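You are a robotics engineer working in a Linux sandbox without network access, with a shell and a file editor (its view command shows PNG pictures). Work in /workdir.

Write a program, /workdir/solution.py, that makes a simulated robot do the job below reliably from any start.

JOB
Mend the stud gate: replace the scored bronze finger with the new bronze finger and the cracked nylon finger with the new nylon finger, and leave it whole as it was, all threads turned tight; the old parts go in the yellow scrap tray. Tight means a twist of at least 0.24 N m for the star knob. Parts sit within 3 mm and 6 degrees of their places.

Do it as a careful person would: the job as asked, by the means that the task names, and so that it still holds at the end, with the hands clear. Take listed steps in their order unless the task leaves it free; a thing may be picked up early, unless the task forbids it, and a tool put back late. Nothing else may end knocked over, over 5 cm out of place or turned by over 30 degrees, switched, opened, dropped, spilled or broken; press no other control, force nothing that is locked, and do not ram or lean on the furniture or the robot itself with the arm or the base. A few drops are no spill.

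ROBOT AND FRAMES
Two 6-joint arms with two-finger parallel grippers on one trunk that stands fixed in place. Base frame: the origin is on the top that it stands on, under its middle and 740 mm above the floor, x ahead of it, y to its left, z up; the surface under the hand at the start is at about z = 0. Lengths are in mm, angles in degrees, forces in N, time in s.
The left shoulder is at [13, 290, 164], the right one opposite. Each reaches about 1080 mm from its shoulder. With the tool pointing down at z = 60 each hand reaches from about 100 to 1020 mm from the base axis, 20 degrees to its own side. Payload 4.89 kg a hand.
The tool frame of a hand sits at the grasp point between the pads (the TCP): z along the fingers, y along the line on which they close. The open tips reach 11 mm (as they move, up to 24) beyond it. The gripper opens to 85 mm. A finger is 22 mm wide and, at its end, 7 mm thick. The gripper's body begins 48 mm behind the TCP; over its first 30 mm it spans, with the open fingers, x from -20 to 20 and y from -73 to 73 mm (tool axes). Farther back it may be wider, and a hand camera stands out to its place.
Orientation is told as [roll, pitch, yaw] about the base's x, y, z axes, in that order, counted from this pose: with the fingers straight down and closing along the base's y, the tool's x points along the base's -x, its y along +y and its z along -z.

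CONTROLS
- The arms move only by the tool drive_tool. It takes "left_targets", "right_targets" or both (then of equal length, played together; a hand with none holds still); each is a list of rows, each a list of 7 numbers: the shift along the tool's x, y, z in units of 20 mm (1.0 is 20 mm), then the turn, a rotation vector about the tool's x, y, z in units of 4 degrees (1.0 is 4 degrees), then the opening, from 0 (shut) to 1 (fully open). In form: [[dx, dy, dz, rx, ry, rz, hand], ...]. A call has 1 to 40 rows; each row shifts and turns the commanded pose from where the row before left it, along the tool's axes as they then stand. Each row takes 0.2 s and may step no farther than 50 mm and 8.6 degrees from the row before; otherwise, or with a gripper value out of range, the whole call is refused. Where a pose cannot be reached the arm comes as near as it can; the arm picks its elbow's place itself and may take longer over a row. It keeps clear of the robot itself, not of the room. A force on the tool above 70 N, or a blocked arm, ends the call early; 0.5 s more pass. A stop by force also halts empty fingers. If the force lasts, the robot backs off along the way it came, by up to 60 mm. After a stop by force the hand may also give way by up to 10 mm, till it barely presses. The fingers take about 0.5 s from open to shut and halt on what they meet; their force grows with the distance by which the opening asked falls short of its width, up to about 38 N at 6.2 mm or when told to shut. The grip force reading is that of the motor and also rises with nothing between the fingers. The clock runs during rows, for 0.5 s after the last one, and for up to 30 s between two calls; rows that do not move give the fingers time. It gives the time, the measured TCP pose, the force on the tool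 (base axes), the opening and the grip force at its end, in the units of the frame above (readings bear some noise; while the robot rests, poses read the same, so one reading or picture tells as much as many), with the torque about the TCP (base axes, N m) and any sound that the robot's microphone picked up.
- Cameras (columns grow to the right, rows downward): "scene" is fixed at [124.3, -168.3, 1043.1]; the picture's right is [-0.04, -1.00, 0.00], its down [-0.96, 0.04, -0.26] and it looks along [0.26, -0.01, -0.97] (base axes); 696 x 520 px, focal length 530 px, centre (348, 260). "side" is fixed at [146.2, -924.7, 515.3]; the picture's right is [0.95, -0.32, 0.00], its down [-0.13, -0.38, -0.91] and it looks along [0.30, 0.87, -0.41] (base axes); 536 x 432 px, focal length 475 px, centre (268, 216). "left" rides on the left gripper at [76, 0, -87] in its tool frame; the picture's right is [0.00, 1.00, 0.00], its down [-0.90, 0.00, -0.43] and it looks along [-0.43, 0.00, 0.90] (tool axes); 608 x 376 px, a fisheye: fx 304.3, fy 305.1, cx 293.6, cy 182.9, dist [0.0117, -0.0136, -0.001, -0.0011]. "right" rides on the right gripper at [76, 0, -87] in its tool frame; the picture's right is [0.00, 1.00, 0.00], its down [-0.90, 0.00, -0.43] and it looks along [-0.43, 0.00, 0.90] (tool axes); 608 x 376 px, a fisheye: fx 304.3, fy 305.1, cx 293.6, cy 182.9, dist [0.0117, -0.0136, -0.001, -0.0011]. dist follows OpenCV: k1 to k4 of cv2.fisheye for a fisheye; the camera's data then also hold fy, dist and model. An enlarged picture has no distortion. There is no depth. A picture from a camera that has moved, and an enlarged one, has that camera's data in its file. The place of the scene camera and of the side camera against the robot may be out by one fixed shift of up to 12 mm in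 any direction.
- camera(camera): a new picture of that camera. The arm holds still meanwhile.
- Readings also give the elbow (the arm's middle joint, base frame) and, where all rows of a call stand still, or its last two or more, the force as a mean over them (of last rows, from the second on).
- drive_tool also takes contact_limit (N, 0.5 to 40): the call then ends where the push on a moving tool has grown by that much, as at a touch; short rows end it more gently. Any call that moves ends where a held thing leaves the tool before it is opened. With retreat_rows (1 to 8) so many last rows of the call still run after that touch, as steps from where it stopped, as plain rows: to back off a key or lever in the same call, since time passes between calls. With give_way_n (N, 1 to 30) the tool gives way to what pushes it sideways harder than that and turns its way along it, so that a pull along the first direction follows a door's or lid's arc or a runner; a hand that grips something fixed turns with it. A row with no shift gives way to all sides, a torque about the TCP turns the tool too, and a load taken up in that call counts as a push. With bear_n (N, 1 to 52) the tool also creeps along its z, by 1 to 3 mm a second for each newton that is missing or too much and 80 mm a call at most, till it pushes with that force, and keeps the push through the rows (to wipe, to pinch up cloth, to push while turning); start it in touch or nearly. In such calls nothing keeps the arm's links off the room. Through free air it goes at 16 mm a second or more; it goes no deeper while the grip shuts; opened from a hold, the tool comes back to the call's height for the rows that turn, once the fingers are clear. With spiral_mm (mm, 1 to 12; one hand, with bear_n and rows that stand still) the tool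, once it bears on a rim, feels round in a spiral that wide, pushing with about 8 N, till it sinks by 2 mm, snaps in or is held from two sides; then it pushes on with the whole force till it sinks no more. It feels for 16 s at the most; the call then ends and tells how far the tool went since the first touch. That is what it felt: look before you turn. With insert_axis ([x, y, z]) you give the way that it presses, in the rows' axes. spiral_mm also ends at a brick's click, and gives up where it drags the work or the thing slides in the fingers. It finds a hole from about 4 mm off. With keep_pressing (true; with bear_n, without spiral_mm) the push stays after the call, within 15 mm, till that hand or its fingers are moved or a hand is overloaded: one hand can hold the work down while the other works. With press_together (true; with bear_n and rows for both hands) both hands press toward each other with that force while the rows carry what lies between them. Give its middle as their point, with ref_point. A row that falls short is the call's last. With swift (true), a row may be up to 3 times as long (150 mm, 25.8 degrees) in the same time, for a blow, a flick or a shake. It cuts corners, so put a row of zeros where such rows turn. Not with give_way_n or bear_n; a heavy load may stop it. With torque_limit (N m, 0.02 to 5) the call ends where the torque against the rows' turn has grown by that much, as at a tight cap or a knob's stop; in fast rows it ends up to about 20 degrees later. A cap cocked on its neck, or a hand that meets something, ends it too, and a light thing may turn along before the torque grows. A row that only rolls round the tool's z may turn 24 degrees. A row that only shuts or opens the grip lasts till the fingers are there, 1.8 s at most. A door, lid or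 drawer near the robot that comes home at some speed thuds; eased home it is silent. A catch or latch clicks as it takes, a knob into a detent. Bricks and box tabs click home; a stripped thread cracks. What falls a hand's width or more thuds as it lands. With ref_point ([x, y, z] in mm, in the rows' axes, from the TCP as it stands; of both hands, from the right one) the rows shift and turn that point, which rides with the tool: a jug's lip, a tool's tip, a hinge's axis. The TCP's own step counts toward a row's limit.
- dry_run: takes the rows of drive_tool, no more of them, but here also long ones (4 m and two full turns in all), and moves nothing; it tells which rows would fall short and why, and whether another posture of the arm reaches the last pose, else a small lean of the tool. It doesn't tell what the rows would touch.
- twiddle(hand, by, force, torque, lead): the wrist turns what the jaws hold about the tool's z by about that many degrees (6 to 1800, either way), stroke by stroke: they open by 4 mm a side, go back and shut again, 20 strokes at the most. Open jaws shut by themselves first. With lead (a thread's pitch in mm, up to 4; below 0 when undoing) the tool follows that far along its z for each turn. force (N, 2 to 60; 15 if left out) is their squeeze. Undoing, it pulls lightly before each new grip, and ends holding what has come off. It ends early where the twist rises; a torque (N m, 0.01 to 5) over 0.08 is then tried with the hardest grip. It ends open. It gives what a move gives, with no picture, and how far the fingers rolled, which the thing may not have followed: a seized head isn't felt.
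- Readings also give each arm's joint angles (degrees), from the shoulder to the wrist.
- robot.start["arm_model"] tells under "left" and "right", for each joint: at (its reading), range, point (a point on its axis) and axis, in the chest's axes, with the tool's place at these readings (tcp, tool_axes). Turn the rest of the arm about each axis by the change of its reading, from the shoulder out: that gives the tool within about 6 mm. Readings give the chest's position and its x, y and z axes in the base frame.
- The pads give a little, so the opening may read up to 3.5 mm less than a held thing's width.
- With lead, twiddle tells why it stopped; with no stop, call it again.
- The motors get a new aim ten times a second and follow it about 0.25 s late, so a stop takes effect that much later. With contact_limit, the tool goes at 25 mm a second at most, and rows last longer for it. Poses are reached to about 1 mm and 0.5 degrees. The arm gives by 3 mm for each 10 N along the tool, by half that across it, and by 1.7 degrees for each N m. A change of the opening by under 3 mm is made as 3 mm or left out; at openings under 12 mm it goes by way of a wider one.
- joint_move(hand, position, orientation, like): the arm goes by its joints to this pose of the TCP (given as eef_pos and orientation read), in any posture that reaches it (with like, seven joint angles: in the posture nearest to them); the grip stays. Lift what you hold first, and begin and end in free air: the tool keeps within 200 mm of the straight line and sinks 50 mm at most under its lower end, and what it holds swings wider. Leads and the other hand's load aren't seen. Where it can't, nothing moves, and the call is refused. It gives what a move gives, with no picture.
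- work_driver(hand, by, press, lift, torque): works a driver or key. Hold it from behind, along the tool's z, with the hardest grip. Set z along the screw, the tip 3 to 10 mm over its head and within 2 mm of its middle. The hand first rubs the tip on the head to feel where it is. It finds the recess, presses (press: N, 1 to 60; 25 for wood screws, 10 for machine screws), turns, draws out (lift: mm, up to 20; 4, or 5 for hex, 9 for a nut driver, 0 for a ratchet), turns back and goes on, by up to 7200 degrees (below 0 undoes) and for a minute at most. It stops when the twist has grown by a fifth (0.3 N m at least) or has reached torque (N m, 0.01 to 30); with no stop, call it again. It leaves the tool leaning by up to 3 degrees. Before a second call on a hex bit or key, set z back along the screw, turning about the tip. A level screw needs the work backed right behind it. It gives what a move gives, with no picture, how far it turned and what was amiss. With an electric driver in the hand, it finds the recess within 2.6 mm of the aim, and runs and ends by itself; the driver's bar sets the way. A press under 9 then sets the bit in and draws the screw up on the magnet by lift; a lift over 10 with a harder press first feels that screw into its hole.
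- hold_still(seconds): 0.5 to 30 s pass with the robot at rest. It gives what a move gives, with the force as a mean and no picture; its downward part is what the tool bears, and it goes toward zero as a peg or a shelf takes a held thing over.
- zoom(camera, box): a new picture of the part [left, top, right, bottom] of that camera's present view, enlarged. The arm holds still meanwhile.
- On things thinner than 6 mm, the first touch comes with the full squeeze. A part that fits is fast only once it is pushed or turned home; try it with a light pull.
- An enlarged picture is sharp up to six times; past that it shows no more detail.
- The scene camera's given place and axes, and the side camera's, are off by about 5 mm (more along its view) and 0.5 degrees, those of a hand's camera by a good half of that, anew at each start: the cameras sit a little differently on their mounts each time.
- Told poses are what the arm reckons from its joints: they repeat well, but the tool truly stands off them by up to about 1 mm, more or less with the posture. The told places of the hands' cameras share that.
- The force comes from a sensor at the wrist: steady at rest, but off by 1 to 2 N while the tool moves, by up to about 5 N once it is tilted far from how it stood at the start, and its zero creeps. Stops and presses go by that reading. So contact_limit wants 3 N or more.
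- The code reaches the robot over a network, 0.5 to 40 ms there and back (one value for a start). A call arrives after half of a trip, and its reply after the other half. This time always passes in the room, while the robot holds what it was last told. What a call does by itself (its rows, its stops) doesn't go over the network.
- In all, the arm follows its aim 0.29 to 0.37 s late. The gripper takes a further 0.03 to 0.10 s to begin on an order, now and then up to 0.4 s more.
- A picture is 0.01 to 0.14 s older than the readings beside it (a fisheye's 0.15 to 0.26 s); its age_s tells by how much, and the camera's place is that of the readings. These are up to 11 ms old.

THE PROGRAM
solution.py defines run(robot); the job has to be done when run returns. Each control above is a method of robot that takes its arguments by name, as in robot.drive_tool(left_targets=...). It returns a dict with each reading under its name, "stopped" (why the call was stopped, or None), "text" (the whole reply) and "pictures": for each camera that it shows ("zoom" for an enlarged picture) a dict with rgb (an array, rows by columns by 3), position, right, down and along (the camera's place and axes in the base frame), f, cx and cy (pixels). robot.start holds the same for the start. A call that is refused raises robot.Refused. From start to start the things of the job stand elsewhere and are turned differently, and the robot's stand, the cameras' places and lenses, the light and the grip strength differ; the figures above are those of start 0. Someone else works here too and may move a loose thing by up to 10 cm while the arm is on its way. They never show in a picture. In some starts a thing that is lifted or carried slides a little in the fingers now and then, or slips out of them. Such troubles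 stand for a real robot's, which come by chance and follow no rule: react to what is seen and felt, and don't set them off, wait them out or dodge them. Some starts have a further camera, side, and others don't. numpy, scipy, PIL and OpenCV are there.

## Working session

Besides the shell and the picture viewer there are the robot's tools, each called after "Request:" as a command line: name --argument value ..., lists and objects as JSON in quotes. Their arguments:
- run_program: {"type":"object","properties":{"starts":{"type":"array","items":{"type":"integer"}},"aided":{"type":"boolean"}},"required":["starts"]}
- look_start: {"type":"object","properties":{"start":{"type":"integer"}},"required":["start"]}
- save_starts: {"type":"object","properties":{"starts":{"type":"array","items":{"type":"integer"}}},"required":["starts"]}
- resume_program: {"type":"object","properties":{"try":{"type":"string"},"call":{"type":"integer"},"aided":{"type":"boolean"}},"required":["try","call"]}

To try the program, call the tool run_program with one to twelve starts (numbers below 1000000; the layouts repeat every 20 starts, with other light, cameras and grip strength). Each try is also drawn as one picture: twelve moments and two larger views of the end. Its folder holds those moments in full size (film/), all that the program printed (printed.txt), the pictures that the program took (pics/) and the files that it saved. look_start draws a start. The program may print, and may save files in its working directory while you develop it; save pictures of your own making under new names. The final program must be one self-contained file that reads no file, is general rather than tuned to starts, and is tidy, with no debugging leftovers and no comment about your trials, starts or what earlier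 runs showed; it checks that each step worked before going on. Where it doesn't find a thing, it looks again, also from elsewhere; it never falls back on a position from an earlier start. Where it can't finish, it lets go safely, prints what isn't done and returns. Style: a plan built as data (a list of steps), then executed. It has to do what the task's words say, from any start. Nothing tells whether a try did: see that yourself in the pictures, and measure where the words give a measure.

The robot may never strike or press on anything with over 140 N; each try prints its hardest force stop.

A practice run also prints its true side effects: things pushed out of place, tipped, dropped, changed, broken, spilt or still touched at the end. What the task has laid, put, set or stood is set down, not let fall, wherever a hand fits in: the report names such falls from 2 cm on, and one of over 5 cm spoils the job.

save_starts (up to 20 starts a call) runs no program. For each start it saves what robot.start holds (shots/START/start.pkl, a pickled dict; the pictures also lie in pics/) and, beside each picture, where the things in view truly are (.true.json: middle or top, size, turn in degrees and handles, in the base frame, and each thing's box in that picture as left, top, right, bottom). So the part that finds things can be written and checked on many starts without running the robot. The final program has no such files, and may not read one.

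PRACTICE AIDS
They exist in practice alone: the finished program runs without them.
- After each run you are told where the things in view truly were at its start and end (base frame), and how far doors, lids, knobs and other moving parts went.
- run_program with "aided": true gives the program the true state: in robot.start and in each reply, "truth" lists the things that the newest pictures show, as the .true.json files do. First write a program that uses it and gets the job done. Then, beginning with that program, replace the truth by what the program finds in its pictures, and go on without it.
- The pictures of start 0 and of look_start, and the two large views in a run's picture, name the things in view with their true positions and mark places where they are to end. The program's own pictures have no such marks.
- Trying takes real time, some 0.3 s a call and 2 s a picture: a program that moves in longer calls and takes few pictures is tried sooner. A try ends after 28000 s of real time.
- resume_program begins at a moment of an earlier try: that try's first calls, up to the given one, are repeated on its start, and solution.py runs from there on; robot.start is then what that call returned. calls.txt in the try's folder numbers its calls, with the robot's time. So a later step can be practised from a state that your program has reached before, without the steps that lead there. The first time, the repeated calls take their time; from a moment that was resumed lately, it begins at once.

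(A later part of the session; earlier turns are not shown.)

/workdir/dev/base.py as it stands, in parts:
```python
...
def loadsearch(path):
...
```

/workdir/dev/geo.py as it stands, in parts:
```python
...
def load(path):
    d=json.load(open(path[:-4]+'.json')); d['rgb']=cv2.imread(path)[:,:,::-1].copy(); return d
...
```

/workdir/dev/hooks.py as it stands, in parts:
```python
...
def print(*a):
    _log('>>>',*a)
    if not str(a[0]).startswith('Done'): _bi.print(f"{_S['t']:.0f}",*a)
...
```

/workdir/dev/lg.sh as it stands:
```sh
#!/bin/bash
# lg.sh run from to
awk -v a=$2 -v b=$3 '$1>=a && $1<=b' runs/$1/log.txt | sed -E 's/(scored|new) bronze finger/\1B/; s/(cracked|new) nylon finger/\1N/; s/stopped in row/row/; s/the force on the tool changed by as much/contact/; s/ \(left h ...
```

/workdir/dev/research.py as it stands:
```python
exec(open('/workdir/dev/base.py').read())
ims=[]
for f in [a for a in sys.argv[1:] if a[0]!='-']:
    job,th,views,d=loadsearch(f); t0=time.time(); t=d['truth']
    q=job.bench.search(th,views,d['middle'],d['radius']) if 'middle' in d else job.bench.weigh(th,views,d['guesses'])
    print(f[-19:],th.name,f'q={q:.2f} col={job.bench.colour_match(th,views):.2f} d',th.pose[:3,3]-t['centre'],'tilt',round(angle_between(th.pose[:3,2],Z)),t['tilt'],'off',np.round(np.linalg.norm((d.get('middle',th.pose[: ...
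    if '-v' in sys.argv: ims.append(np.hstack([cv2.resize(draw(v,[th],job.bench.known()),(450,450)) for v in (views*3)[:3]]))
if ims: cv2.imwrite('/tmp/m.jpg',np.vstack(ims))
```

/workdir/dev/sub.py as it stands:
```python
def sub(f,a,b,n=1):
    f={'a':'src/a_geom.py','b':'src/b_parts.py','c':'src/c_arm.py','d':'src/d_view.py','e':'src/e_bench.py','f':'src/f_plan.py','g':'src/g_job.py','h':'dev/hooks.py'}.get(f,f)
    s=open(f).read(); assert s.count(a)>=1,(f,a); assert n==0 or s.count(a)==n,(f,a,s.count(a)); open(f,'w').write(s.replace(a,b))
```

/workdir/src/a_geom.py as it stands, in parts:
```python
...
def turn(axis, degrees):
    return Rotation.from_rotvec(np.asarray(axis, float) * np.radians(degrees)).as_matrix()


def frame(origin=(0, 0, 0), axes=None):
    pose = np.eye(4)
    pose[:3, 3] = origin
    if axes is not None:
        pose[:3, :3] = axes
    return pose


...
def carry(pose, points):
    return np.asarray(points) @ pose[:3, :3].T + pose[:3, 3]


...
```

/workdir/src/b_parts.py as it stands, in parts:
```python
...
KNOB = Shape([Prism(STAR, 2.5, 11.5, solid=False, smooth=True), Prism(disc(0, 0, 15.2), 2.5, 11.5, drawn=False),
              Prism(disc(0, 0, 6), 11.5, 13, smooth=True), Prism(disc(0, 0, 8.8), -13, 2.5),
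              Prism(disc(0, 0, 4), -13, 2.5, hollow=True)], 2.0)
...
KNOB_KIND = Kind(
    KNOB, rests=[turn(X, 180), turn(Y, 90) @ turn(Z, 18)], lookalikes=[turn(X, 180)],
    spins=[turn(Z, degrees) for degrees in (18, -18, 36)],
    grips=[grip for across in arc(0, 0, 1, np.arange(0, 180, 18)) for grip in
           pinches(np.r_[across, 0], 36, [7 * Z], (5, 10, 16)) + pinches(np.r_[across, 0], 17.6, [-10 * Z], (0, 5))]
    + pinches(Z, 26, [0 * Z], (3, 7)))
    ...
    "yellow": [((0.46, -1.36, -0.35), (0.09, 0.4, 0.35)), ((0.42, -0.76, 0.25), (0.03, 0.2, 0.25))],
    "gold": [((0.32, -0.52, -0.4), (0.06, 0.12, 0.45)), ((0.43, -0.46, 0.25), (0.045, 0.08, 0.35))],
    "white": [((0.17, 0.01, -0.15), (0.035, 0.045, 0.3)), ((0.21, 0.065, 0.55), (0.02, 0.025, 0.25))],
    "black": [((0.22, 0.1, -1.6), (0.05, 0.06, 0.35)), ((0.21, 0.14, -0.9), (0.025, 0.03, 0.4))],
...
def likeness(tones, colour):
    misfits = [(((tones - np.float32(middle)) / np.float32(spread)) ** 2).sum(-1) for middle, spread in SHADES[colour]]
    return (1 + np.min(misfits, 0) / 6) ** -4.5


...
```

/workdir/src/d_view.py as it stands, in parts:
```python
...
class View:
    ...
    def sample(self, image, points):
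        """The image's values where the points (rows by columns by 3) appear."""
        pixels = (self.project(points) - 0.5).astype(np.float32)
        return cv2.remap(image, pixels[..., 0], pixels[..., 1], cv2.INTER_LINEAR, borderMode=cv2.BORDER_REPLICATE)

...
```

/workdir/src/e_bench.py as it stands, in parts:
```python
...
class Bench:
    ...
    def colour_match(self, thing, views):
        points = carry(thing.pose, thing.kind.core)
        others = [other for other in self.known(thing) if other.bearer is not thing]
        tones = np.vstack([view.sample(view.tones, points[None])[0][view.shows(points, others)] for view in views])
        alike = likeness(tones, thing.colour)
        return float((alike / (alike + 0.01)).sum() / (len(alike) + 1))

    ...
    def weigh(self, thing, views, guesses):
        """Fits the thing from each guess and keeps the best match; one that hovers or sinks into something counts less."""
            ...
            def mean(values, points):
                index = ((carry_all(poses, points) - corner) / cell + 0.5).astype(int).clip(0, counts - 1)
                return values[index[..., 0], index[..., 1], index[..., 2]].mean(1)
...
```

```bash
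cd /workdir && grep -n "STRESS\|>>>" runs/025_start13/log.txt | cut -c1-160 | tail -40; echo; grep -n "scrap tray" runs/025_start13/log.txt | cut -c1-200 | head; grep -n "bearer" runs/025_start13/log.txt | cut -c1-200
```

```text
14: 120.0 #55  >>> Done: find the gate, the tray and the new fingers
25: 321.9 #67    STRESS drop star knob at [338.2 -41.9 92.3] up [-0.0 0.0 1.0]
26: 330.8 #73  >>> Trying again: the star knob slipped out of the hand.
38: 371.0 #93  >>> Trying again: the star knob met something above its place.
47: 394.1 #101  >>> Done: unscrew the star knob and set it aside
55: 413.3 #111    STRESS drop gate cover at [315.5 -40.8 92.4] up [0.0 0.0 1.0]
56: 422.6 #117  >>> Trying again: the gate cover slipped out of the hand.
76: 495.4 #146    STRESS drop gate cover at [245.5 129.6 31.7] up [-0.0 0.0 1.0]
77: 504.3 #152  >>> Trying again: the gate cover slipped out of the hand.
81: 523.8 #162  >>> Done: lift off the cover and set it aside
89: 547.4 #174    STRESS drop scored bronze finger at [337.0 -160.1 94.5] up [0.1 -0.3 0.9]
90: 556.3 #180  >>> Trying again: the scored bronze finger slipped out of the hand.
96: 588.2 #195  >>> Trying again: there is no way to take the scored bronze finger.
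106: 630.0 #213  >>> Trying again: the scored bronze finger slipped out of the hand.
113: 660.3 #226  >>> Trying again: the scored bronze finger is not where the hand went for it.
120: 685.7 #239  >>> Trying again: the scored bronze finger is not where the hand went for it.
125: 707.1 #249  >>> Trying again: there is no way to free the scored bronze finger.
132: 735.7 #262  >>> Trying again: the scored bronze finger is not where the hand went for it.
139: 764.0 #275  >>> Trying again: the scored bronze finger is not where the hand went for it.
144: 785.0 #285  >>> Trying again: there is no way to free the scored bronze finger.
151: 818.4 #298  >>> Trying again: the scored bronze finger is not where the hand went for it.
158: 846.6 #311  >>> Trying again: the scored bronze finger is not where the hand went for it.
163: 867.7 #321  >>> Trying again: there is no way to free the scored bronze finger.
170: 893.2 #334  >>> Trying again: the scored bronze finger is not where the hand went for it.
177: 920.5 #347  >>> Trying again: the scored bronze finger is not where the hand went for it.
178: 920.5 #347  >>> Stopped: the scored bronze finger could not be brought to its place. Not done: put the scored bronze finger in the scrap tray; fit the new 

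4:  49.6 #24  locate scrap tray
5:  65.4 #31    search scrap tray at [345.4 -295.4 0.0] q=1.00 [345.4 -283.9 -0.0] yaw 0.1 up [-0.0 0.0 57.3] 1.7s
6:  72.1 #35    refine scrap tray x2 q=1.00 col=0.97 [345.7 -284.0 0.0] yaw 0.1 up [0.0 0.0 57.3] 0.0s
88: 540.2 #170  put scored bronze finger scrap tray
104: 622.1 #209  put scored bronze finger scrap tray
178: 920.5 #347  >>> Stopped: the scored bronze finger could not be brought to its place. Not done: put the scored bronze finger in the scrap tray; fit the new bronze finger; put the cracked nylon fin
```

```bash
cd /workdir && dev/lg.sh 025_start2 540 700; grep -n "bearer\|scrap tray" runs/025_start2/log.txt | cut -c1-200
```

```text
 540.9 #177 search scoredB at [293.9 -259.7 0] q=0.96 [293.9 -259.5 8] yaw -17.8 up [0 57.3 0] TRUE d[-0.1 0.5 0] yaw 252 tilt 90
 553.8 #181 refine scoredB x2 q=0.94 col=0.93 [293.9 -259.5 8] yaw -17.8 up [0 57.3 0] TRUE d[-0.1 0.5 0] yaw 252 tilt 90
 553.8 #181 drag_free scoredB
 559.8 #183 {'contact_limit': 5} -> row 1: contact [300, -256.7, 39.4] op 0 F [0.2, 0.3, 1.8] T [-0.04, 0, 0.01]
 563.7 #186 >>> the scoredB is hard to get at.
 574.4 #192 search scoredB at [293.9 -259.5 0] q=0.96 [307.4 -235.8 8] yaw -24.4 up [0 57.3 0] TRUE d[0.4 0.2 0] yaw 245 tilt 90
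 586.8 #196 refine scoredB x2 q=0.95 col=0.89 [307.2 -235.9 8] yaw -24.3 up [0 57.3 0] TRUE d[0.2 0.1 0] yaw 245 tilt 90
 586.8 #196 route grip [0 27.1 0] way [0 -1 0] w20 lean 0/0 -> [294.7 -335.3 12] yaw -0 up [0 1 0]
 596.1 #199 refine scoredB x1 q=0.97 col=0.92 [307.7 -236.3 8] yaw -24.4 up [0 57.3 0] TRUE d[0.7 -0.3 0] yaw 245 tilt 90
 597.6 #200 route grip [-1 27.8 0] way [0 -1 0] w20 lean 0/0 -> [294.7 -305.3 12] yaw -0 up [0 1 0]
 597.6 #200 put scoredB scrap tray
 602.2 #202 >>> the hand did not get to its place.
 602.2 #202 route grip [-1 27.8 0] way [0 -1 0] w20 lean 0/0 -> [294.6 -365.3 12] yaw 180 up [0 1 0]
 602.2 #202 put scoredB scrap tray
 608 #203 >>> the hand did not get to its place.
 608 #203 route grip [-1 27.8 0] way [0 -1 0] w20 lean 0/0 -> [294.6 -365.3 12] yaw 180 up [0 1 0]
 608 #203 put scoredB scrap tray
 610.2 #206 hold [295.4 -365.8 29] yaw 179.6 up [0.4 57.3 -0.2] TRUE d[0.4 0.2 -1] yaw -34 tilt 92
 610.2 #206 refine scrap tray x1 q=0.54 col=0.93 [298 -346.5 0] yaw -7.4 up [0 0 57.3]
 613 #208 let go at [293.7 -376.5 39.6] F [-0.2 0.7 4.4] op 19.9
 622 #214 refine scoredB x2 q=-0.04 col=0.00 [294.1 -376.2 12] yaw 172.6 up [0 57.3 0] TRUE d[0.1 -0.2 0] yaw 111 tilt 90
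 630.7 #220 search scoredB at [294.1 -376.2 0] q=0.94 [292.4 -380 8] yaw 173 up [0 57.3 0] TRUE d[-1.6 -4 -4] yaw 111 tilt 90
 642.9 #224 refine scoredB x2 q=0.87 col=0.56 [291 -381.5 8] yaw 173 up [0 57.3 0] TRUE d[-3 -5.5 -4] yaw 111 tilt 90
 642.9 #224 >>> Done: put the scoredB in the scrap tray
 647.9 #226 refine newB x1 q=0.58 col=0.35 [340.1 181.9 10] yaw -143.9 up [0 0 57.3] TRUE d[0.1 -0.1 0] yaw 216 tilt 0
 655.4 #232 search newB at [340 181.7 0] q=0.75 [340 182 10] yaw -143.8 up [0 0 57.3] TRUE d[0 0 0] yaw 216 tilt 0
 664.1 #236 refine newB x2 q=0.97 col=0.94 [340.2 182 10] yaw -143.8 up [0 0 57.3] TRUE d[0.2 0 0] yaw 216 tilt 0
 664.1 #236 route grip [-10 0 23.9] way [0 0 -1] w16 lean 0/0 -> [270.6 -104.1 40] yaw -0 up [0 0 1]
 669.3 #239 refine newB x1 q=0.98 col=0.86 [340 181.3 10] yaw -143.8 up [0 0 57.3] TRUE d[0 -0.7 0] yaw 216 tilt 0
 670.8 #240 route grip [-10.8 0 23.8] way [0 0 -1] w16 lean 0/0 -> [270.6 -104.1 40] yaw -0 up [0 0 1]
 670.8 #240 put newB stud gate
 676.1 #242 STRESS drop newB at [280.8 -75.3 75.6] up [0 0 1]
 684.3 #248 >>> the newB slipped out of the hand.
 695.3 #254 search newB at [276.3 -89.6 0] q=0.98 [316.1 -18.6 8] yaw 6.8 up [0 57.3 0] TRUE d[0.1 0.4 0] yaw 100 tilt 90
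4:  50.1 #24  locate scrap tray
5:  66.8 #31    search scrap tray at [292.9 -332.4 0.0] q=0.99 [294.9 -335.2 -0.0] yaw -0.2 up [-0.0 0.0 57.3] 1.8s
6:  74.1 #35    refine scrap tray x2 q=0.97 col=0.96 [294.7 -335.3 -0.0] yaw -0.1 up [-0.0 0.0 57.3] 0.0s
51: 408.5 #113  put scored bronze finger scrap tray
61: 454.0 #135  put scored bronze finger scrap tray
91: 597.6 #200  put scored bronze finger scrap tray
94: 602.2 #202  put scored bronze finger scrap tray
97: 608.0 #203  put scored bronze finger scrap tray
100: 610.2 #206    refine scrap tray x1 q=0.54 col=0.93 [298.0 -346.5 -0.0] yaw -7.4 up [-0.0 -0.0 57.3] 0.0s
101: 610.2 #206    bearer [298.0 -346.5 -0.0] yaw -7.4 up [-0.0 -0.0 57.3]
107: 642.9 #224  >>> Done: put the scored bronze finger in the scrap tray
149: 800.6 #300    bearer [279.7 -129.9 0.0] yaw -0.2 up [-0.0 0.0 57.3]
161: 824.8 #316  put cracked nylon finger scrap tray
164: 829.5 #319    refine scrap tray x1 q=0.53 col=0.71 [299.7 -343.3 -0.0] yaw -7.5 up [-0.0 -0.0 57.3] 0.0s
165: 829.5 #319    bearer [299.7 -343.3 -0.0] yaw -7.5 up [-0.0 -0.0 57.3]
179: 860.2 #334  put cracked nylon finger scrap tray
185: 892.9 #352  >>> Done: put the cracked nylon finger in the scrap tray
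197: 933.6 #371    bearer [279.5 -129.8 0.0] yaw -0.1 up [-0.0 0.0 57.3]
234:1048.2 #438    bearer [279.9 -129.7 0.0] yaw 0.0 up [-0.0 0.0 57.3]
249:1077.0 #455    bearer [280.0 -129.8 0.0] yaw -0.1 up [-0.0 0.0 57.3]
```

```bash
cd /workdir && dev/lg.sh 025_start2 400 541; sed -n '195,208p' runs/025_start2/calls.txt | cut -c1-400; ls runs/025_start2 | head -80
```

```text
 400.3 #109 refine scoredB x2 q=0.86 col=0.95 [270.4 -104 39.8] yaw -0.1 up [-0.3 0.2 57.3] TRUE d[-0.6 0 -0.2] yaw 0 tilt 0
 400.3 #109 route grip [-10 0 23.9] way [0 0 -1] w16 lean 0/0 -> [294.7 -305.3 14] yaw -0 up [0 0 1]
 406.9 #112 refine scoredB x1 q=0.96 col=0.95 [270.6 -104 40] yaw -0.1 up [0 0 57.3] TRUE d[-0.4 0 0] yaw 0 tilt 0
 408.5 #113 route grip [-9.7 0 24.3] way [0 0 -1] w16 lean 0/0 -> [294.7 -305.3 14] yaw -0 up [0 0 1]
 408.5 #113 put scoredB scrap tray
 413.1 #115 STRESS drop scoredB at [277.3 -164.7 94] up [0 0 1]
 421.3 #121 >>> the scoredB slipped out of the hand.
 432.4 #127 search scoredB at [280.4 -184.3 0] q=0.89 [277.5 -167.2 59.5] yaw 0.9 up [0 11.6 56.1] TRUE d[0.5 -0.2 0.5] yaw 1 tilt 12
 446.1 #131 refine scoredB x2 q=0.91 col=0.94 [277.6 -167.3 59.1] yaw 0.9 up [0.1 11.3 56.2] TRUE d[0.6 -0.3 0.1] yaw 1 tilt 12
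 446.1 #131 route grip [0 0 19.2] way [0 0 -1] w16 lean 11/0 -> [294.7 -305.3 14] yaw -0 up [0 0 1]
 452.5 #134 refine scoredB x1 q=0.94 col=0.94 [277.8 -166.9 59.1] yaw 0.7 up [0.1 11.3 56.2] TRUE d[0.8 0.1 0.1] yaw 1 tilt 12
 454 #135 route grip [-0.3 0 19.2] way [0 0 -1] w16 lean 11/0 -> [294.7 -305.3 14] yaw -0 up [0 0 1]
 454 #135 put scoredB scrap tray
 458.4 #139 STRESS drop scoredB at [275.1 -172.5 91.4] up [-0.2 -0.1 1]
 467 #145 >>> the scoredB slipped out of the hand.
 478.5 #151 search scoredB at [280.3 -186.8 0] q=0.94 [293.6 -259.8 8] yaw -17.9 up [0 57.3 0] TRUE d[-0.4 0.2 0] yaw 252 tilt 90
 489.7 #155 refine scoredB x2 q=0.94 col=0.94 [293.9 -259.6 8] yaw -17.8 up [0 57.3 0] TRUE d[-0.1 0.4 0] yaw 252 tilt 90
 489.7 #155 route grip [40 23.8 0] way [0 -1 0] w20 lean 0/0 -> [294.7 -305.3 12] yaw -0 up [0 1 0]
 498.1 #157 {'contact_limit': 8} -> row 2: contact [332, -272.6, 46.8] op 34.3 F [0.3, 0.2, 1.8] T [-0.01, 0.01, 0.01]
 499.1 #158 >>> the scoredB is not where the hand went for it.
 507.6 #164 search scoredB at [293.9 -259.6 0] q=0.96 [293.9 -259.5 8] yaw -17.8 up [0 57.3 0] TRUE d[-0.1 0.5 0] yaw 252 tilt 90
 520.6 #168 refine scoredB x2 q=0.95 col=0.94 [293.9 -259.7 8] yaw -17.8 up [0 57.3 0] TRUE d[-0.1 0.3 0] yaw 252 tilt 90
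 520.6 #168 route grip [40 23.8 0] way [0 -1 0] w20 lean 0/0 -> [294.7 -305.3 12] yaw -0 up [0 1 0]
 531.4 #170 {'contact_limit': 8} -> row 2: contact [331.7, -272.5, 46.7] op 34.3 F [0.8, -0.6, 2] T [-0.01, 0.08, 0.01]
 532.4 #171 >>> the scoredB is not where the hand went for it.
 540.9 #177 search scoredB at [293.9 -259.7 0] q=0.96 [293.9 -259.5 8] yaw -17.8 up [0 57.3 0] TRUE d[-0.1 0.5 0] yaw 252 tilt 90
195 586.8 s drive_tool
196 586.8 s zoom
197 592.9 s drive_tool
198 596.1 s drive_tool
199 596.1 s zoom
200 597.6 s drive_tool
201 600.4 s drive_tool
202 602.2 s drive_tool
203 608.0 s drive_tool
204 609.0 s drive_tool
205 610.2 s drive_tool
206 610.2 s zoom
207 611.5 s drive_tool
208 613.0 s drive_tool
calls.txt
film
film.png
hold068.pkl
hold206.pkl
hold265.pkl
hold300.pkl
hold319.pkl
hold324.pkl
hold371.pkl
hold438.pkl
hold455.pkl
log.txt
look014.pkl
look035.pkl
look045.pkl
look055.pkl
look059.pkl
look074.pkl
look078.pkl
look105.pkl
look109.pkl
look131.pkl
look155.pkl
look168.pkl
look181.pkl
look196.pkl
look214.pkl
look224.pkl
look226.pkl
look236.pkl
look258.pkl
look271.pkl
look293.pkl
look308.pkl
look312.pkl
look330.pkl
look352.pkl
look354.pkl
look364.pkl
look379.pkl
look383.pkl
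look385.pkl
look407.pkl
look431.pkl
look446.pkl
look448.pkl
look464.pkl
look475.pkl
look477.pkl
look487.pkl
look489.pkl
look499.pkl
map.png
ov010_search.jpg
ov014_refine.jpg
ov031_search.jpg
ov035_refine.jpg
ov041_search.jpg
ov045_refine.jpg
ov051_search.jpg
ov055_refine.jpg
ov059_refine.jpg
ov062_refine.jpg
ov068_hold.jpg
ov074_refine.jpg
ov078_refine.jpg
ov081_refine.jpg
ov101_search.jpg
ov105_refine.jpg
ov109_refine.jpg
ov112_refine.jpg
ov127_search.jpg
ov131_refine.jpg
ov134_refine.jpg
ov151_search.jpg
ov155_refine.jpg
ov164_search.jpg
ov168_refine.jpg
ov177_search.jpg
```

```bash
cd /workdir && dev/lg.sh 025_start13 540 740
```

```text
 540.2 #170 route grip [-9.8 0 24.9] way [0 0 -1] w16 lean 0/0 -> [345.6 -254 14] yaw 0 up [0 0 1]
 540.2 #170 put scoredB scrap tray
 547.4 #174 STRESS drop scoredB at [337 -160.1 94.5] up [0.1 -0.3 0.9]
 556.3 #180 >>> the scoredB slipped out of the hand.
 567.8 #186 search scoredB at [335.8 -173.9 0] q=0.97 [336.8 -207.3 8] yaw 0.8 up [0 57.3 0] TRUE d[0.8 0.7 0] yaw -90 tilt 90
 579.9 #190 refine scoredB x2 q=0.98 col=0.91 [336.9 -207.5 8] yaw 0.9 up [0 57.3 0] TRUE d[0.9 0.5 0] yaw -90 tilt 90
 579.9 #190 drag_free scoredB
 584.1 #192 {'contact_limit': 5} -> row 1: contact [342.5, -203.5, 40] op 0 F [-0.5, 0.8, 0.9] T [-0.11, -0.11, 0.03]
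 588.2 #195 >>> there is no way to take the scoredB.
 599.6 #201 search scoredB at [336.9 -207.5 0] q=0.98 [350.1 -183.7 8] yaw 0.7 up [0 57.3 0] TRUE d[0.1 1.3 0] yaw -90 tilt 90
 611.6 #205 refine scoredB x2 q=0.94 col=0.89 [350.2 -183.8 8] yaw 0.8 up [0 57.3 0] TRUE d[0.2 1.2 0] yaw -90 tilt 90
 611.6 #205 route grip [0 20.1 0] way [0 -1 0] w20 lean 0/0 -> [345.7 -284 12] yaw 0 up [0 1 0]
 620.5 #208 refine scoredB x1 q=1.00 col=0.91 [350.1 -183.8 8] yaw 0.7 up [0 57.3 0] TRUE d[0.1 1.2 0] yaw -90 tilt 90
 622.1 #209 route grip [-0.2 19.4 0] way [0 -1 0] w20 lean 0/0 -> [345.6 -254 12] yaw 0 up [0 1 0]
 622.1 #209 put scoredB scrap tray
 625.9 #211 {} -> row 5: the held thing left the tool; the comman [345.4, -252.4, 75.8] op 0 F [-0.5, 1, -0.2] T [-0.13, -0.08, 0]
 630 #213 >>> the scoredB slipped out of the hand.
 638.4 #219 search scoredB at [345.6 -252.4 0] q=0.97 [348.9 -212.6 8] yaw -5.6 up [0 57.3 0] TRUE d[0.9 1.4 0] yaw 261 tilt 90
 649.3 #223 refine scoredB x2 q=0.93 col=0.91 [348.7 -213.1 8] yaw -5.6 up [0 57.3 0] TRUE d[0.7 0.9 0] yaw 261 tilt 90
 649.3 #223 route grip [40 23.8 0] way [0 -1 0] w20 lean 0/0 -> [345.6 -254 12] yaw 0 up [0 1 0]
 659.5 #225 {'contact_limit': 8} -> row 2: contact [388.9, -217.7, 53.3] op 34 F [-0.9, 0.7, 1.7] T [-0.12, -0.21, -0.01]
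 660.3 #226 >>> the scoredB is not where the hand went for it.
 668.9 #232 search scoredB at [348.7 -213.1 0] q=0.97 [348.8 -213 8] yaw -5.8 up [0 57.3 0] TRUE d[0.8 1 0] yaw 261 tilt 90
 679 #236 refine scoredB x2 q=0.95 col=0.93 [348.8 -213.2 8] yaw -5.7 up [0 57.3 0] TRUE d[0.8 0.8 0] yaw 261 tilt 90
 679 #236 route grip [40 23.8 0] way [0 -1 0] w20 lean 0/0 -> [345.6 -254 12] yaw 0 up [0 1 0]
 684.9 #238 {'contact_limit': 8} -> row 2: contact [388.7, -217.4, 53.3] op 34.4 F [-0.3, 0.8, 0.8] T [-0.09, -0.09, 0.01]
 685.7 #239 >>> the scoredB is not where the hand went for it.
 694.4 #245 search scoredB at [348.8 -213.2 0] q=0.98 [348.9 -212.9 8] yaw -5.7 up [0 57.3 0] TRUE d[0.9 1.1 0] yaw 261 tilt 90
 707.1 #249 refine scoredB x2 q=0.92 col=0.92 [348.7 -213.3 8] yaw -5.7 up [0 57.3 0] TRUE d[0.7 0.7 0] yaw 261 tilt 90
 707.1 #249 drag_free scoredB
 707.1 #249 >>> there is no way to free the scoredB.
 717.4 #255 search scoredB at [348.7 -213.3 0] q=0.97 [348.9 -213 8] yaw -5.8 up [0 57.3 0] TRUE d[0.9 1 0] yaw 261 tilt 90
 728.9 #259 refine scoredB x2 q=0.94 col=0.93 [348.7 -213.3 8] yaw -5.7 up [0 57.3 0] TRUE d[0.7 0.7 0] yaw 261 tilt 90
 728.9 #259 route grip [40 23.8 0] way [0 -1 0] w20 lean 0/0 -> [345.6 -254 12] yaw 0 up [0 1 0]
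 734.8 #261 {'contact_limit': 8} -> row 2: contact [388.3, -217.3, 53.2] op 34 F [-0.8, 0.9, 2.7] T [-0.08, -0.2, 0.01]
 735.7 #262 >>> the scoredB is not where the hand went for it.
```

```bash
cd /workdir && grep -h "refine scrap tray x1" runs/02[0-5]_*/log.txt | sed -E 's/.*q=([0-9.-]+) col=([0-9.]+).*/\1/' | sort -n | tr '\n' ' '; echo; grep -h "refine scrap tray x2" runs/02[0-5]_*/log.txt | sed -E 's/.*q=([0-9.-]+) col=([0-9.]+).*/\1/' | sort -n | tr '\n' ' '; echo; grep -h "refine.*finger x1" runs/02[0-5]_*/log.txt | sed -E 's/.*q=([0-9.-]+) col=([0-9.]+).*/\1/' | sort -n | head -40| tr '\n' ' '; echo;  grep -h "refine.*finger" runs/02[0-5]_*/log.txt | awk '{for(i=1;i<=NF;i++) if($i ~ /^col=/){c=substr($i,5); if(c<0.62 && c>0.1) print}}' | cut -c1-150 | head -30
```

```text
0.00 0.01 0.06 0.26 0.53 0.54 0.72 0.78 0.78 0.79 0.79 0.79 0.81 0.82 0.82 0.84 0.84 0.84 0.86 0.87 0.88 0.88 0.88 0.88 0.89 0.89 0.89 0.89 0.89 0.90 0.90 0.91 0.91 0.91 0.91 0.92 0.92 0.92 0.93 0.93 0.94 0.94 0.95 
0.97 0.98 0.98 0.98 0.99 0.99 0.99 1.00 1.00 1.00 1.00 1.00 1.00 1.00 1.00 1.00 1.00 1.00 1.00 1.00 1.00 1.00 1.00 1.00 1.00 1.00 
0.00 0.01 0.50 0.57 0.58 0.65 0.72 0.72 0.73 0.79 0.82 0.85 0.88 0.89 0.89 0.90 0.90 0.91 0.91 0.91 0.91 0.92 0.92 0.92 0.92 0.92 0.92 0.93 0.93 0.93 0.93 0.93 0.93 0.93 0.93 0.94 0.94 0.94 0.94 0.94 
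 642.9 #224    refine scored bronze finger x2 q=0.87 col=0.56 [291.0 -381.5 8.0] yaw 173.0 up [0.0 57.3 -0.0] TRUE d[-3.0 -5.5 -4.0] yaw 111 tilt 90 0
 647.9 #226    refine new bronze finger x1 q=0.58 col=0.35 [340.1 181.9 10.0] yaw -143.9 up [0.0 -0.0 57.3] TRUE d[0.1 -0.1 -0.0] yaw 216 tilt 0 0.0s
 892.9 #352    refine cracked nylon finger x2 q=0.99 col=0.59 [317.9 -347.3 8.0] yaw -180.0 up [-0.0 57.3 0.0] TRUE d[-1.1 -9.3 -6.0] yaw 0 tilt 180 0
1270.4 #487    refine scored bronze finger x2 q=0.89 col=0.59 [291.0 -381.8 8.0] yaw 172.9 up [0.0 57.3 -0.0] TRUE d[-3.0 -5.8 -4.0] yaw 175 tilt 90 0
1271.9 #489    refine cracked nylon finger x1 q=0.57 col=0.60 [312.8 -348.1 8.0] yaw -179.4 up [0.0 57.3 -0.0] TRUE d[-6.2 -10.1 -6.0] yaw 0 tilt 180 
1293.5 #499    refine cracked nylon finger x2 q=0.69 col=0.43 [315.9 -342.4 10.0] yaw -179.4 up [0.0 0.0 57.3] TRUE d[-3.1 -4.4 -4.0] yaw 0 tilt 180 0
```

View /workdir/runs/025_start2/ov226_refine.jpg

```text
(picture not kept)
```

```bash
cd /workdir && cat > /tmp/t.py <<'E'
exec(open('/workdir/dev/base.py').read())
job,th,views,d=loadsearch('runs/025_start2/look226.pkl')
q=job.bench.weigh(th,views,d['guesses']); v=views[0]
p=carry(th.pose,th.kind.core); t=v.sample(v.tones,p[None])[0]; c=v.sample(v.rgb,p[None])[0]
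o=np.argsort(t[:,2])
for i in o[::6]: print(t[i],c[i],likeness(t[i][None],'gold'),likeness(t[i][None],'white'))
print(job.hand_camera.mat_tone)
# all new-bronze looks: colour match
import glob
out=[]
for f in sorted(glob.glob('runs/02[1-5]*/look*.pkl')):
    d=pickle.load(open(f,'rb'))
    if d['name'] not in ('new bronze finger','new nylon finger'): continue
    job,th,views,d=loadsearch(f); q=job.bench.weigh(th,views,d['guesses'])
    for v in views:
        p=carry(th.pose,th.kind.core); c=v.sample(v.rgb,p[None])[0]; t=v.sample(v.tones,p[None])[0]
        s=(c.max(1)>247)
        if s.mean()>0.15: print(f[5:],th.name,round(q,2),round(job.bench.colour_match(th,[v]),2),'sat',s.mean().round(2),np.median(t[s],0),t[s].std(0),np.median(c[s],0))
E
python3 /tmp/t.py
```

```text
[ 0.78 -0.96 -1.45] [43.49 19.07  0.59] [0.] [0.]
[ 0.49 -0.6  -0.53] [88.94 60.12 22.87] [0.02] [0.]
[ 0.39 -0.44 -0.28] [103.76  79.07  38.17] [0.29] [0.]
[ 0.44 -0.49  0.1 ] [164.43 119.72  56.35] [0.72] [0.]
[ 0.41 -0.45  0.36] [207.   157.23  79.38] [0.73] [0.]
[ 0.41 -0.44  0.45] [229.08 173.72  88.28] [0.65] [0.]
[ 0.36 -0.4   0.58] [248.72 197.73 106.21] [0.12] [0.]
[ 0.25 -0.29  0.71] [253.98 226.99 137.5 ] [0.01] [0.]
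[ 0.18 -0.19  0.78] [252.37 243.24 163.89] [0.] [0.]
[ 0.18 -0.21  0.79] [254.83 245.72 161.53] [0.] [0.]
[ 0.16 -0.2   0.8 ] [253.58 248.43 166.13] [0.] [0.]
[ 0.15 -0.17  0.81] [254.08 252.8  174.46] [0.] [0.]
[ 0.14 -0.11  0.82] [254.35 254.12 186.44] [0.] [0.]
[ 0.14 -0.16  0.82] [254.37 254.35 177.66] [0.] [0.]
[ 0.14 -0.06  0.82] [254.47 254.47 195.49] [0.] [0.]
[ 0.14 -0.1   0.82] [254.82 254.6  188.15] [0.] [0.]
[ 0.14 -0.13  0.82] [254.63 254.72 182.03] [0.] [0.]
[ 0.14 -0.04  0.82] [254.37 254.83 201.18] [0.] [0.01]
[ 0.14 -0.05  0.82] [254.9  254.93 197.83] [0.] [0.01]
[-0.14 -0.19  4.75]
022_start12/look215.pkl new bronze finger 0.88 0.59 sat 0.6 [ 0.16 -0.32  0.7 ] [0.1 0.1 0.1] [254.33 245.9  139.46]
022_start17/look182.pkl new bronze finger 0.87 0.8 sat 0.16 [ 0.3  -0.31  0.89] [0.02 0.02 0.03] [250.22 217.03 121.84]
023_start12/look218.pkl new bronze finger 0.9 0.61 sat 0.6 [ 0.18 -0.32  0.72] [0.1  0.09 0.1 ] [254.35 241.14 137.89]
024_start17/look071.pkl new bronze finger 0.86 0.86 sat 0.22 [ 0.36 -0.39  0.82] [0.01 0.02 0.02] [249.07 203.11 105.5 ]
025_start2/look226.pkl new bronze finger 0.58 0.35 sat 0.65 [ 0.14 -0.12  0.82] [0.05 0.09 0.06] [254.52 254.21 183.43]
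025_start2/look383.pkl new bronze finger 0.91 0.52 sat 0.49 [ 0.17 -0.18  0.82] [0.05 0.08 0.05] [254.6  247.44 168.38]
025_start5/look256.pkl new bronze finger 0.91 0.73 sat 0.49 [ 0.27 -0.38  0.86] [0.07 0.05 0.07] [254.14 207.13 105.51]
```

```bash
cd /workdir && cat > /tmp/e.py <<'E'
exec(open('dev/sub.py').read())
sub('b','''    "gold": [((0.32, -0.52, -0.4), (0.06, 0.12, 0.45)), ((0.43, -0.46, 0.25), (0.045, 0.08, 0.35))],
''','''    "gold": [((0.32, -0.52, -0.4), (0.06, 0.12, 0.45)), ((0.43, -0.46, 0.25), (0.045, 0.08, 0.35)),
             ((0.2, -0.25, 0.8), (0.05, 0.08, 0.15))],
''')
sub('b','rests=[turn(X, 180), turn(Y, 90) @ turn(Z, 18)]','rests=[turn(X, 180), turn(Y, 90) @ turn(Z, 18), turn(Y, 56) @ turn(Z, 36)]')
E
python3 /tmp/e.py; python3 /tmp/t.py | tail -8; python3 - <<'E'
exec(open('/workdir/dev/base.py').read())
for r in KNOB_KIND.rests: print(r[2],)
for spin in (0,18,36):
  for tilt in (50,53,56,59,62):
    p=carry(frame(axes=turn(Y,tilt)@turn(Z,spin)),KNOB.points); star=KNOB.points[:,2]>2
    print(spin,tilt,p[star,2].min().round(1),p[~star,2].min().round(1))
E
ls runs/025_start17/*.pkl | tail -30 | tr '\n' ' '; dev/lg.sh 025_start17 560 760
```

```text
[-0.14 -0.19  4.75]
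022_start12/look215.pkl new bronze finger 0.88 0.91 sat 0.6 [ 0.16 -0.32  0.7 ] [0.1 0.1 0.1] [254.33 245.9  139.46]
022_start17/look182.pkl new bronze finger 0.87 0.87 sat 0.16 [ 0.3  -0.31  0.89] [0.02 0.02 0.03] [250.22 217.03 121.84]
023_start12/look218.pkl new bronze finger 0.9 0.93 sat 0.6 [ 0.18 -0.32  0.72] [0.1  0.09 0.1 ] [254.35 241.14 137.89]
024_start17/look071.pkl new bronze finger 0.86 0.87 sat 0.22 [ 0.36 -0.39  0.82] [0.01 0.02 0.02] [249.07 203.11 105.5 ]
025_start2/look226.pkl new bronze finger 0.99 0.86 sat 0.65 [ 0.14 -0.12  0.82] [0.05 0.09 0.06] [254.52 254.21 183.43]
025_start2/look383.pkl new bronze finger 0.91 0.92 sat 0.49 [ 0.17 -0.18  0.82] [0.05 0.08 0.05] [254.6  247.44 168.38]
025_start5/look256.pkl new bronze finger 0.91 0.9 sat 0.49 [ 0.27 -0.38  0.86] [0.07 0.05 0.07] [254.14 207.13 105.51]
[ 0.  0.  1. 13.]
[ 0.  0. -1. 13.]
[-0.95  0.31  0.   18.07]
[-0.67  0.49  0.56 14.45]
0 50 -12.8 -15.0
0 53 -13.5 -14.7
0 56 -14.2 -14.4
0 59 -14.8 -14.1
0 62 -15.4 -13.7
18 50 -12.2 -15.0
18 53 -12.9 -14.7
18 56 -13.6 -14.5
18 59 -14.2 -14.1
18 62 -14.8 -13.8
36 50 -10.8 -15.0
36 53 -11.4 -14.7
36 56 -12.0 -14.4
36 59 -12.6 -14.1
36 62 -13.1 -13.7
runs/025_start17/look196.pkl runs/025_start17/look218.pkl runs/025_start17/look230.pkl runs/025_start17/look246.pkl runs/025_start17/look262.pkl runs/025_start17/look272.pkl runs/025_start17/look282.pkl runs/025_start17/look310.pkl runs/025_start17/look320.pkl runs/025_start17/look331.pkl runs/025_start17/search152.pkl runs/025_start17/search214.pkl runs/025_start17/search226.pkl runs/025_start17/search236.pkl runs/025_start17/search242.pkl runs/025_start17/search252.pkl runs/025_start17/search258.pkl runs/025_start17/search268.pkl runs/025_start17/search278.pkl runs/025_start17/search288.pkl runs/025_start17/search294.pkl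 runs/025_start17/search300.pkl runs/025_start17/search306.pkl runs/025_start17/search316.pkl runs/025_start17/search327.pkl runs/025_start17/search337.pkl runs/025_start17/search343.pkl runs/025_start17/search349.pkl runs/025_start17/search355.pkl runs/025_start17/search361.pkl  562.8 #202 STRESS drop star knob at [377 -75 46.6] up [0 0 1]
 571.4 #208 >>> the star knob slipped out of the hand.
 582.1 #214 search star knob at [374.1 -80.1 0] q=0.54 [373.8 -77.6 13] yaw -30.1 up [0 0 -57.3] TRUE d[-1.2 -1.6 -1] yaw 200 tilt 56
 595.6 #218 refine star knob x2 q=0.49 col=0.83 [374.9 -79.1 13] yaw -29.9 up [0 0 -57.3] TRUE d[-0.1 -3.1 -1] yaw 200 tilt 56
 614.4 #226 search star knob at [393.4 -71.8 0] q=0.52 [374.1 -76.4 13] yaw -23.9 up [0 0 -57.3] TRUE d[-0.9 -0.4 -1] yaw 200 tilt 56
 626.2 #230 refine star knob x2 q=0.51 col=0.83 [374.5 -78.9 13] yaw -28.3 up [0 0 -57.3] TRUE d[-0.5 -2.9 -1] yaw 200 tilt 56
 637.8 #236 search star knob at [507.6 230.7 0] q=0.39 [464.6 265.1 13] yaw -2.4 up [0 0 57.3] TRUE d[89.6 341.1 -1] yaw 200 tilt 56
 655 #242 search star knob at [309.2 -147.2 0] q=0.60 [368.4 -76.6 13] yaw -14 up [0 0 57.3] TRUE d[-6.6 -0.6 -1] yaw 200 tilt 56
 666.2 #246 refine star knob x2 q=0.46 col=0.82 [374.4 -76.3 13] yaw -14.9 up [0 0 -57.3] TRUE d[-0.6 -0.3 -1] yaw 200 tilt 56
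 677.1 #252 search star knob at [423.2 -418.5 0] q=0.46 [410.2 -337.3 19.9] yaw -92.8 up [-4 1.5 57.1] TRUE d[35.2 -261.3 5.9] yaw 200 tilt 56
 697.4 #258 search star knob at [380 0 0] q=0.57 [372.9 -71.6 18.1] yaw -62.7 up [-46.4 33.7 0] TRUE d[-2.1 4.4 4.1] yaw 200 tilt 56
 708.8 #262 refine star knob x2 q=0.51 col=0.89 [371.6 -76.4 18.1] yaw -68.1 up [-33.7 46.4 0] TRUE d[-3.4 -0.4 4.1] yaw 200 tilt 56
 720 #268 search star knob at [200 0 0] q=0.64 [374 -76.3 13] yaw -94.5 up [0 0 -57.3] TRUE d[-1 -0.3 -1] yaw 200 tilt 56
 734.3 #272 refine star knob x2 q=0.51 col=0.88 [369 -77.7 13] yaw -77.4 up [0 0 57.3] TRUE d[-6 -1.7 -1] yaw 200 tilt 56
 745.1 #278 search star knob at [560 0 0] q=0.59 [370.9 -75 18.1] yaw 46.3 up [-33.7 46.4 0] TRUE d[-4.1 1 4.1] yaw 200 tilt 56
 757.4 #282 refine star knob x2 q=0.48 col=0.86 [372.7 -77.5 18.1] yaw -133.1 up [-33.7 46.4 0] TRUE d[-2.3 -1.5 4.1] yaw 200 tilt 56
```

```bash
cd /workdir && sed -i 's/turn(Y, 56) @ turn(Z, 36)\]/turn(Y, 56)]/' src/b_parts.py && python3 dev/research.py runs/025_start17/search{214,226,242,258,268,278}.pkl && python3 dev/research.py -v runs/025_start17/search{214,258}.pkl; timeout 500 python3 dev/chain.py knob 3 8
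```

```text
art17/search214.pkl star knob q=0.85 col=0.83 d [-0.85  1.24  0.43] tilt 56 56 off 4.0 8.9s
art17/search226.pkl star knob q=0.85 col=0.86 d [-1.01  1.32  0.43] tilt 56 56 off 19.0 8.9s
art17/search242.pkl star knob q=0.86 col=0.92 d [-0.76  1.49  0.43] tilt 56 56 off 97.0 9.4s
art17/search258.pkl star knob q=0.83 col=0.82 d [-1.03  1.16  0.43] tilt 56 56 off 76.0 9.5s
art17/search268.pkl star knob q=0.70 col=0.87 d [-0.47  0.92  0.43] tilt 56 56 off 191.0 9.0s
art17/search278.pkl star knob q=0.68 col=0.83 d [-7.46  2.63  0.43] tilt 56 56 off 200.0 6.9s
art17/search214.pkl star knob q=0.85 col=0.83 d [-0.85  1.24  0.43] tilt 56 56 off 4.0 9.1s
art17/search258.pkl star knob q=0.83 col=0.82 d [-1.03  1.16  0.43] tilt 56 56 off 76.0 9.3s
knob 3 56/0 (0s) | 16/60 0/0 (11s) | 34/34 56/0 (9s) | 26/30 0/0 (10s) | FAIL:way to tak[-101.  -38.]g4 (0s) | 18/45 0/0 (8s) | 56/0 (0s) | 26/30 0/0 (9s)
```

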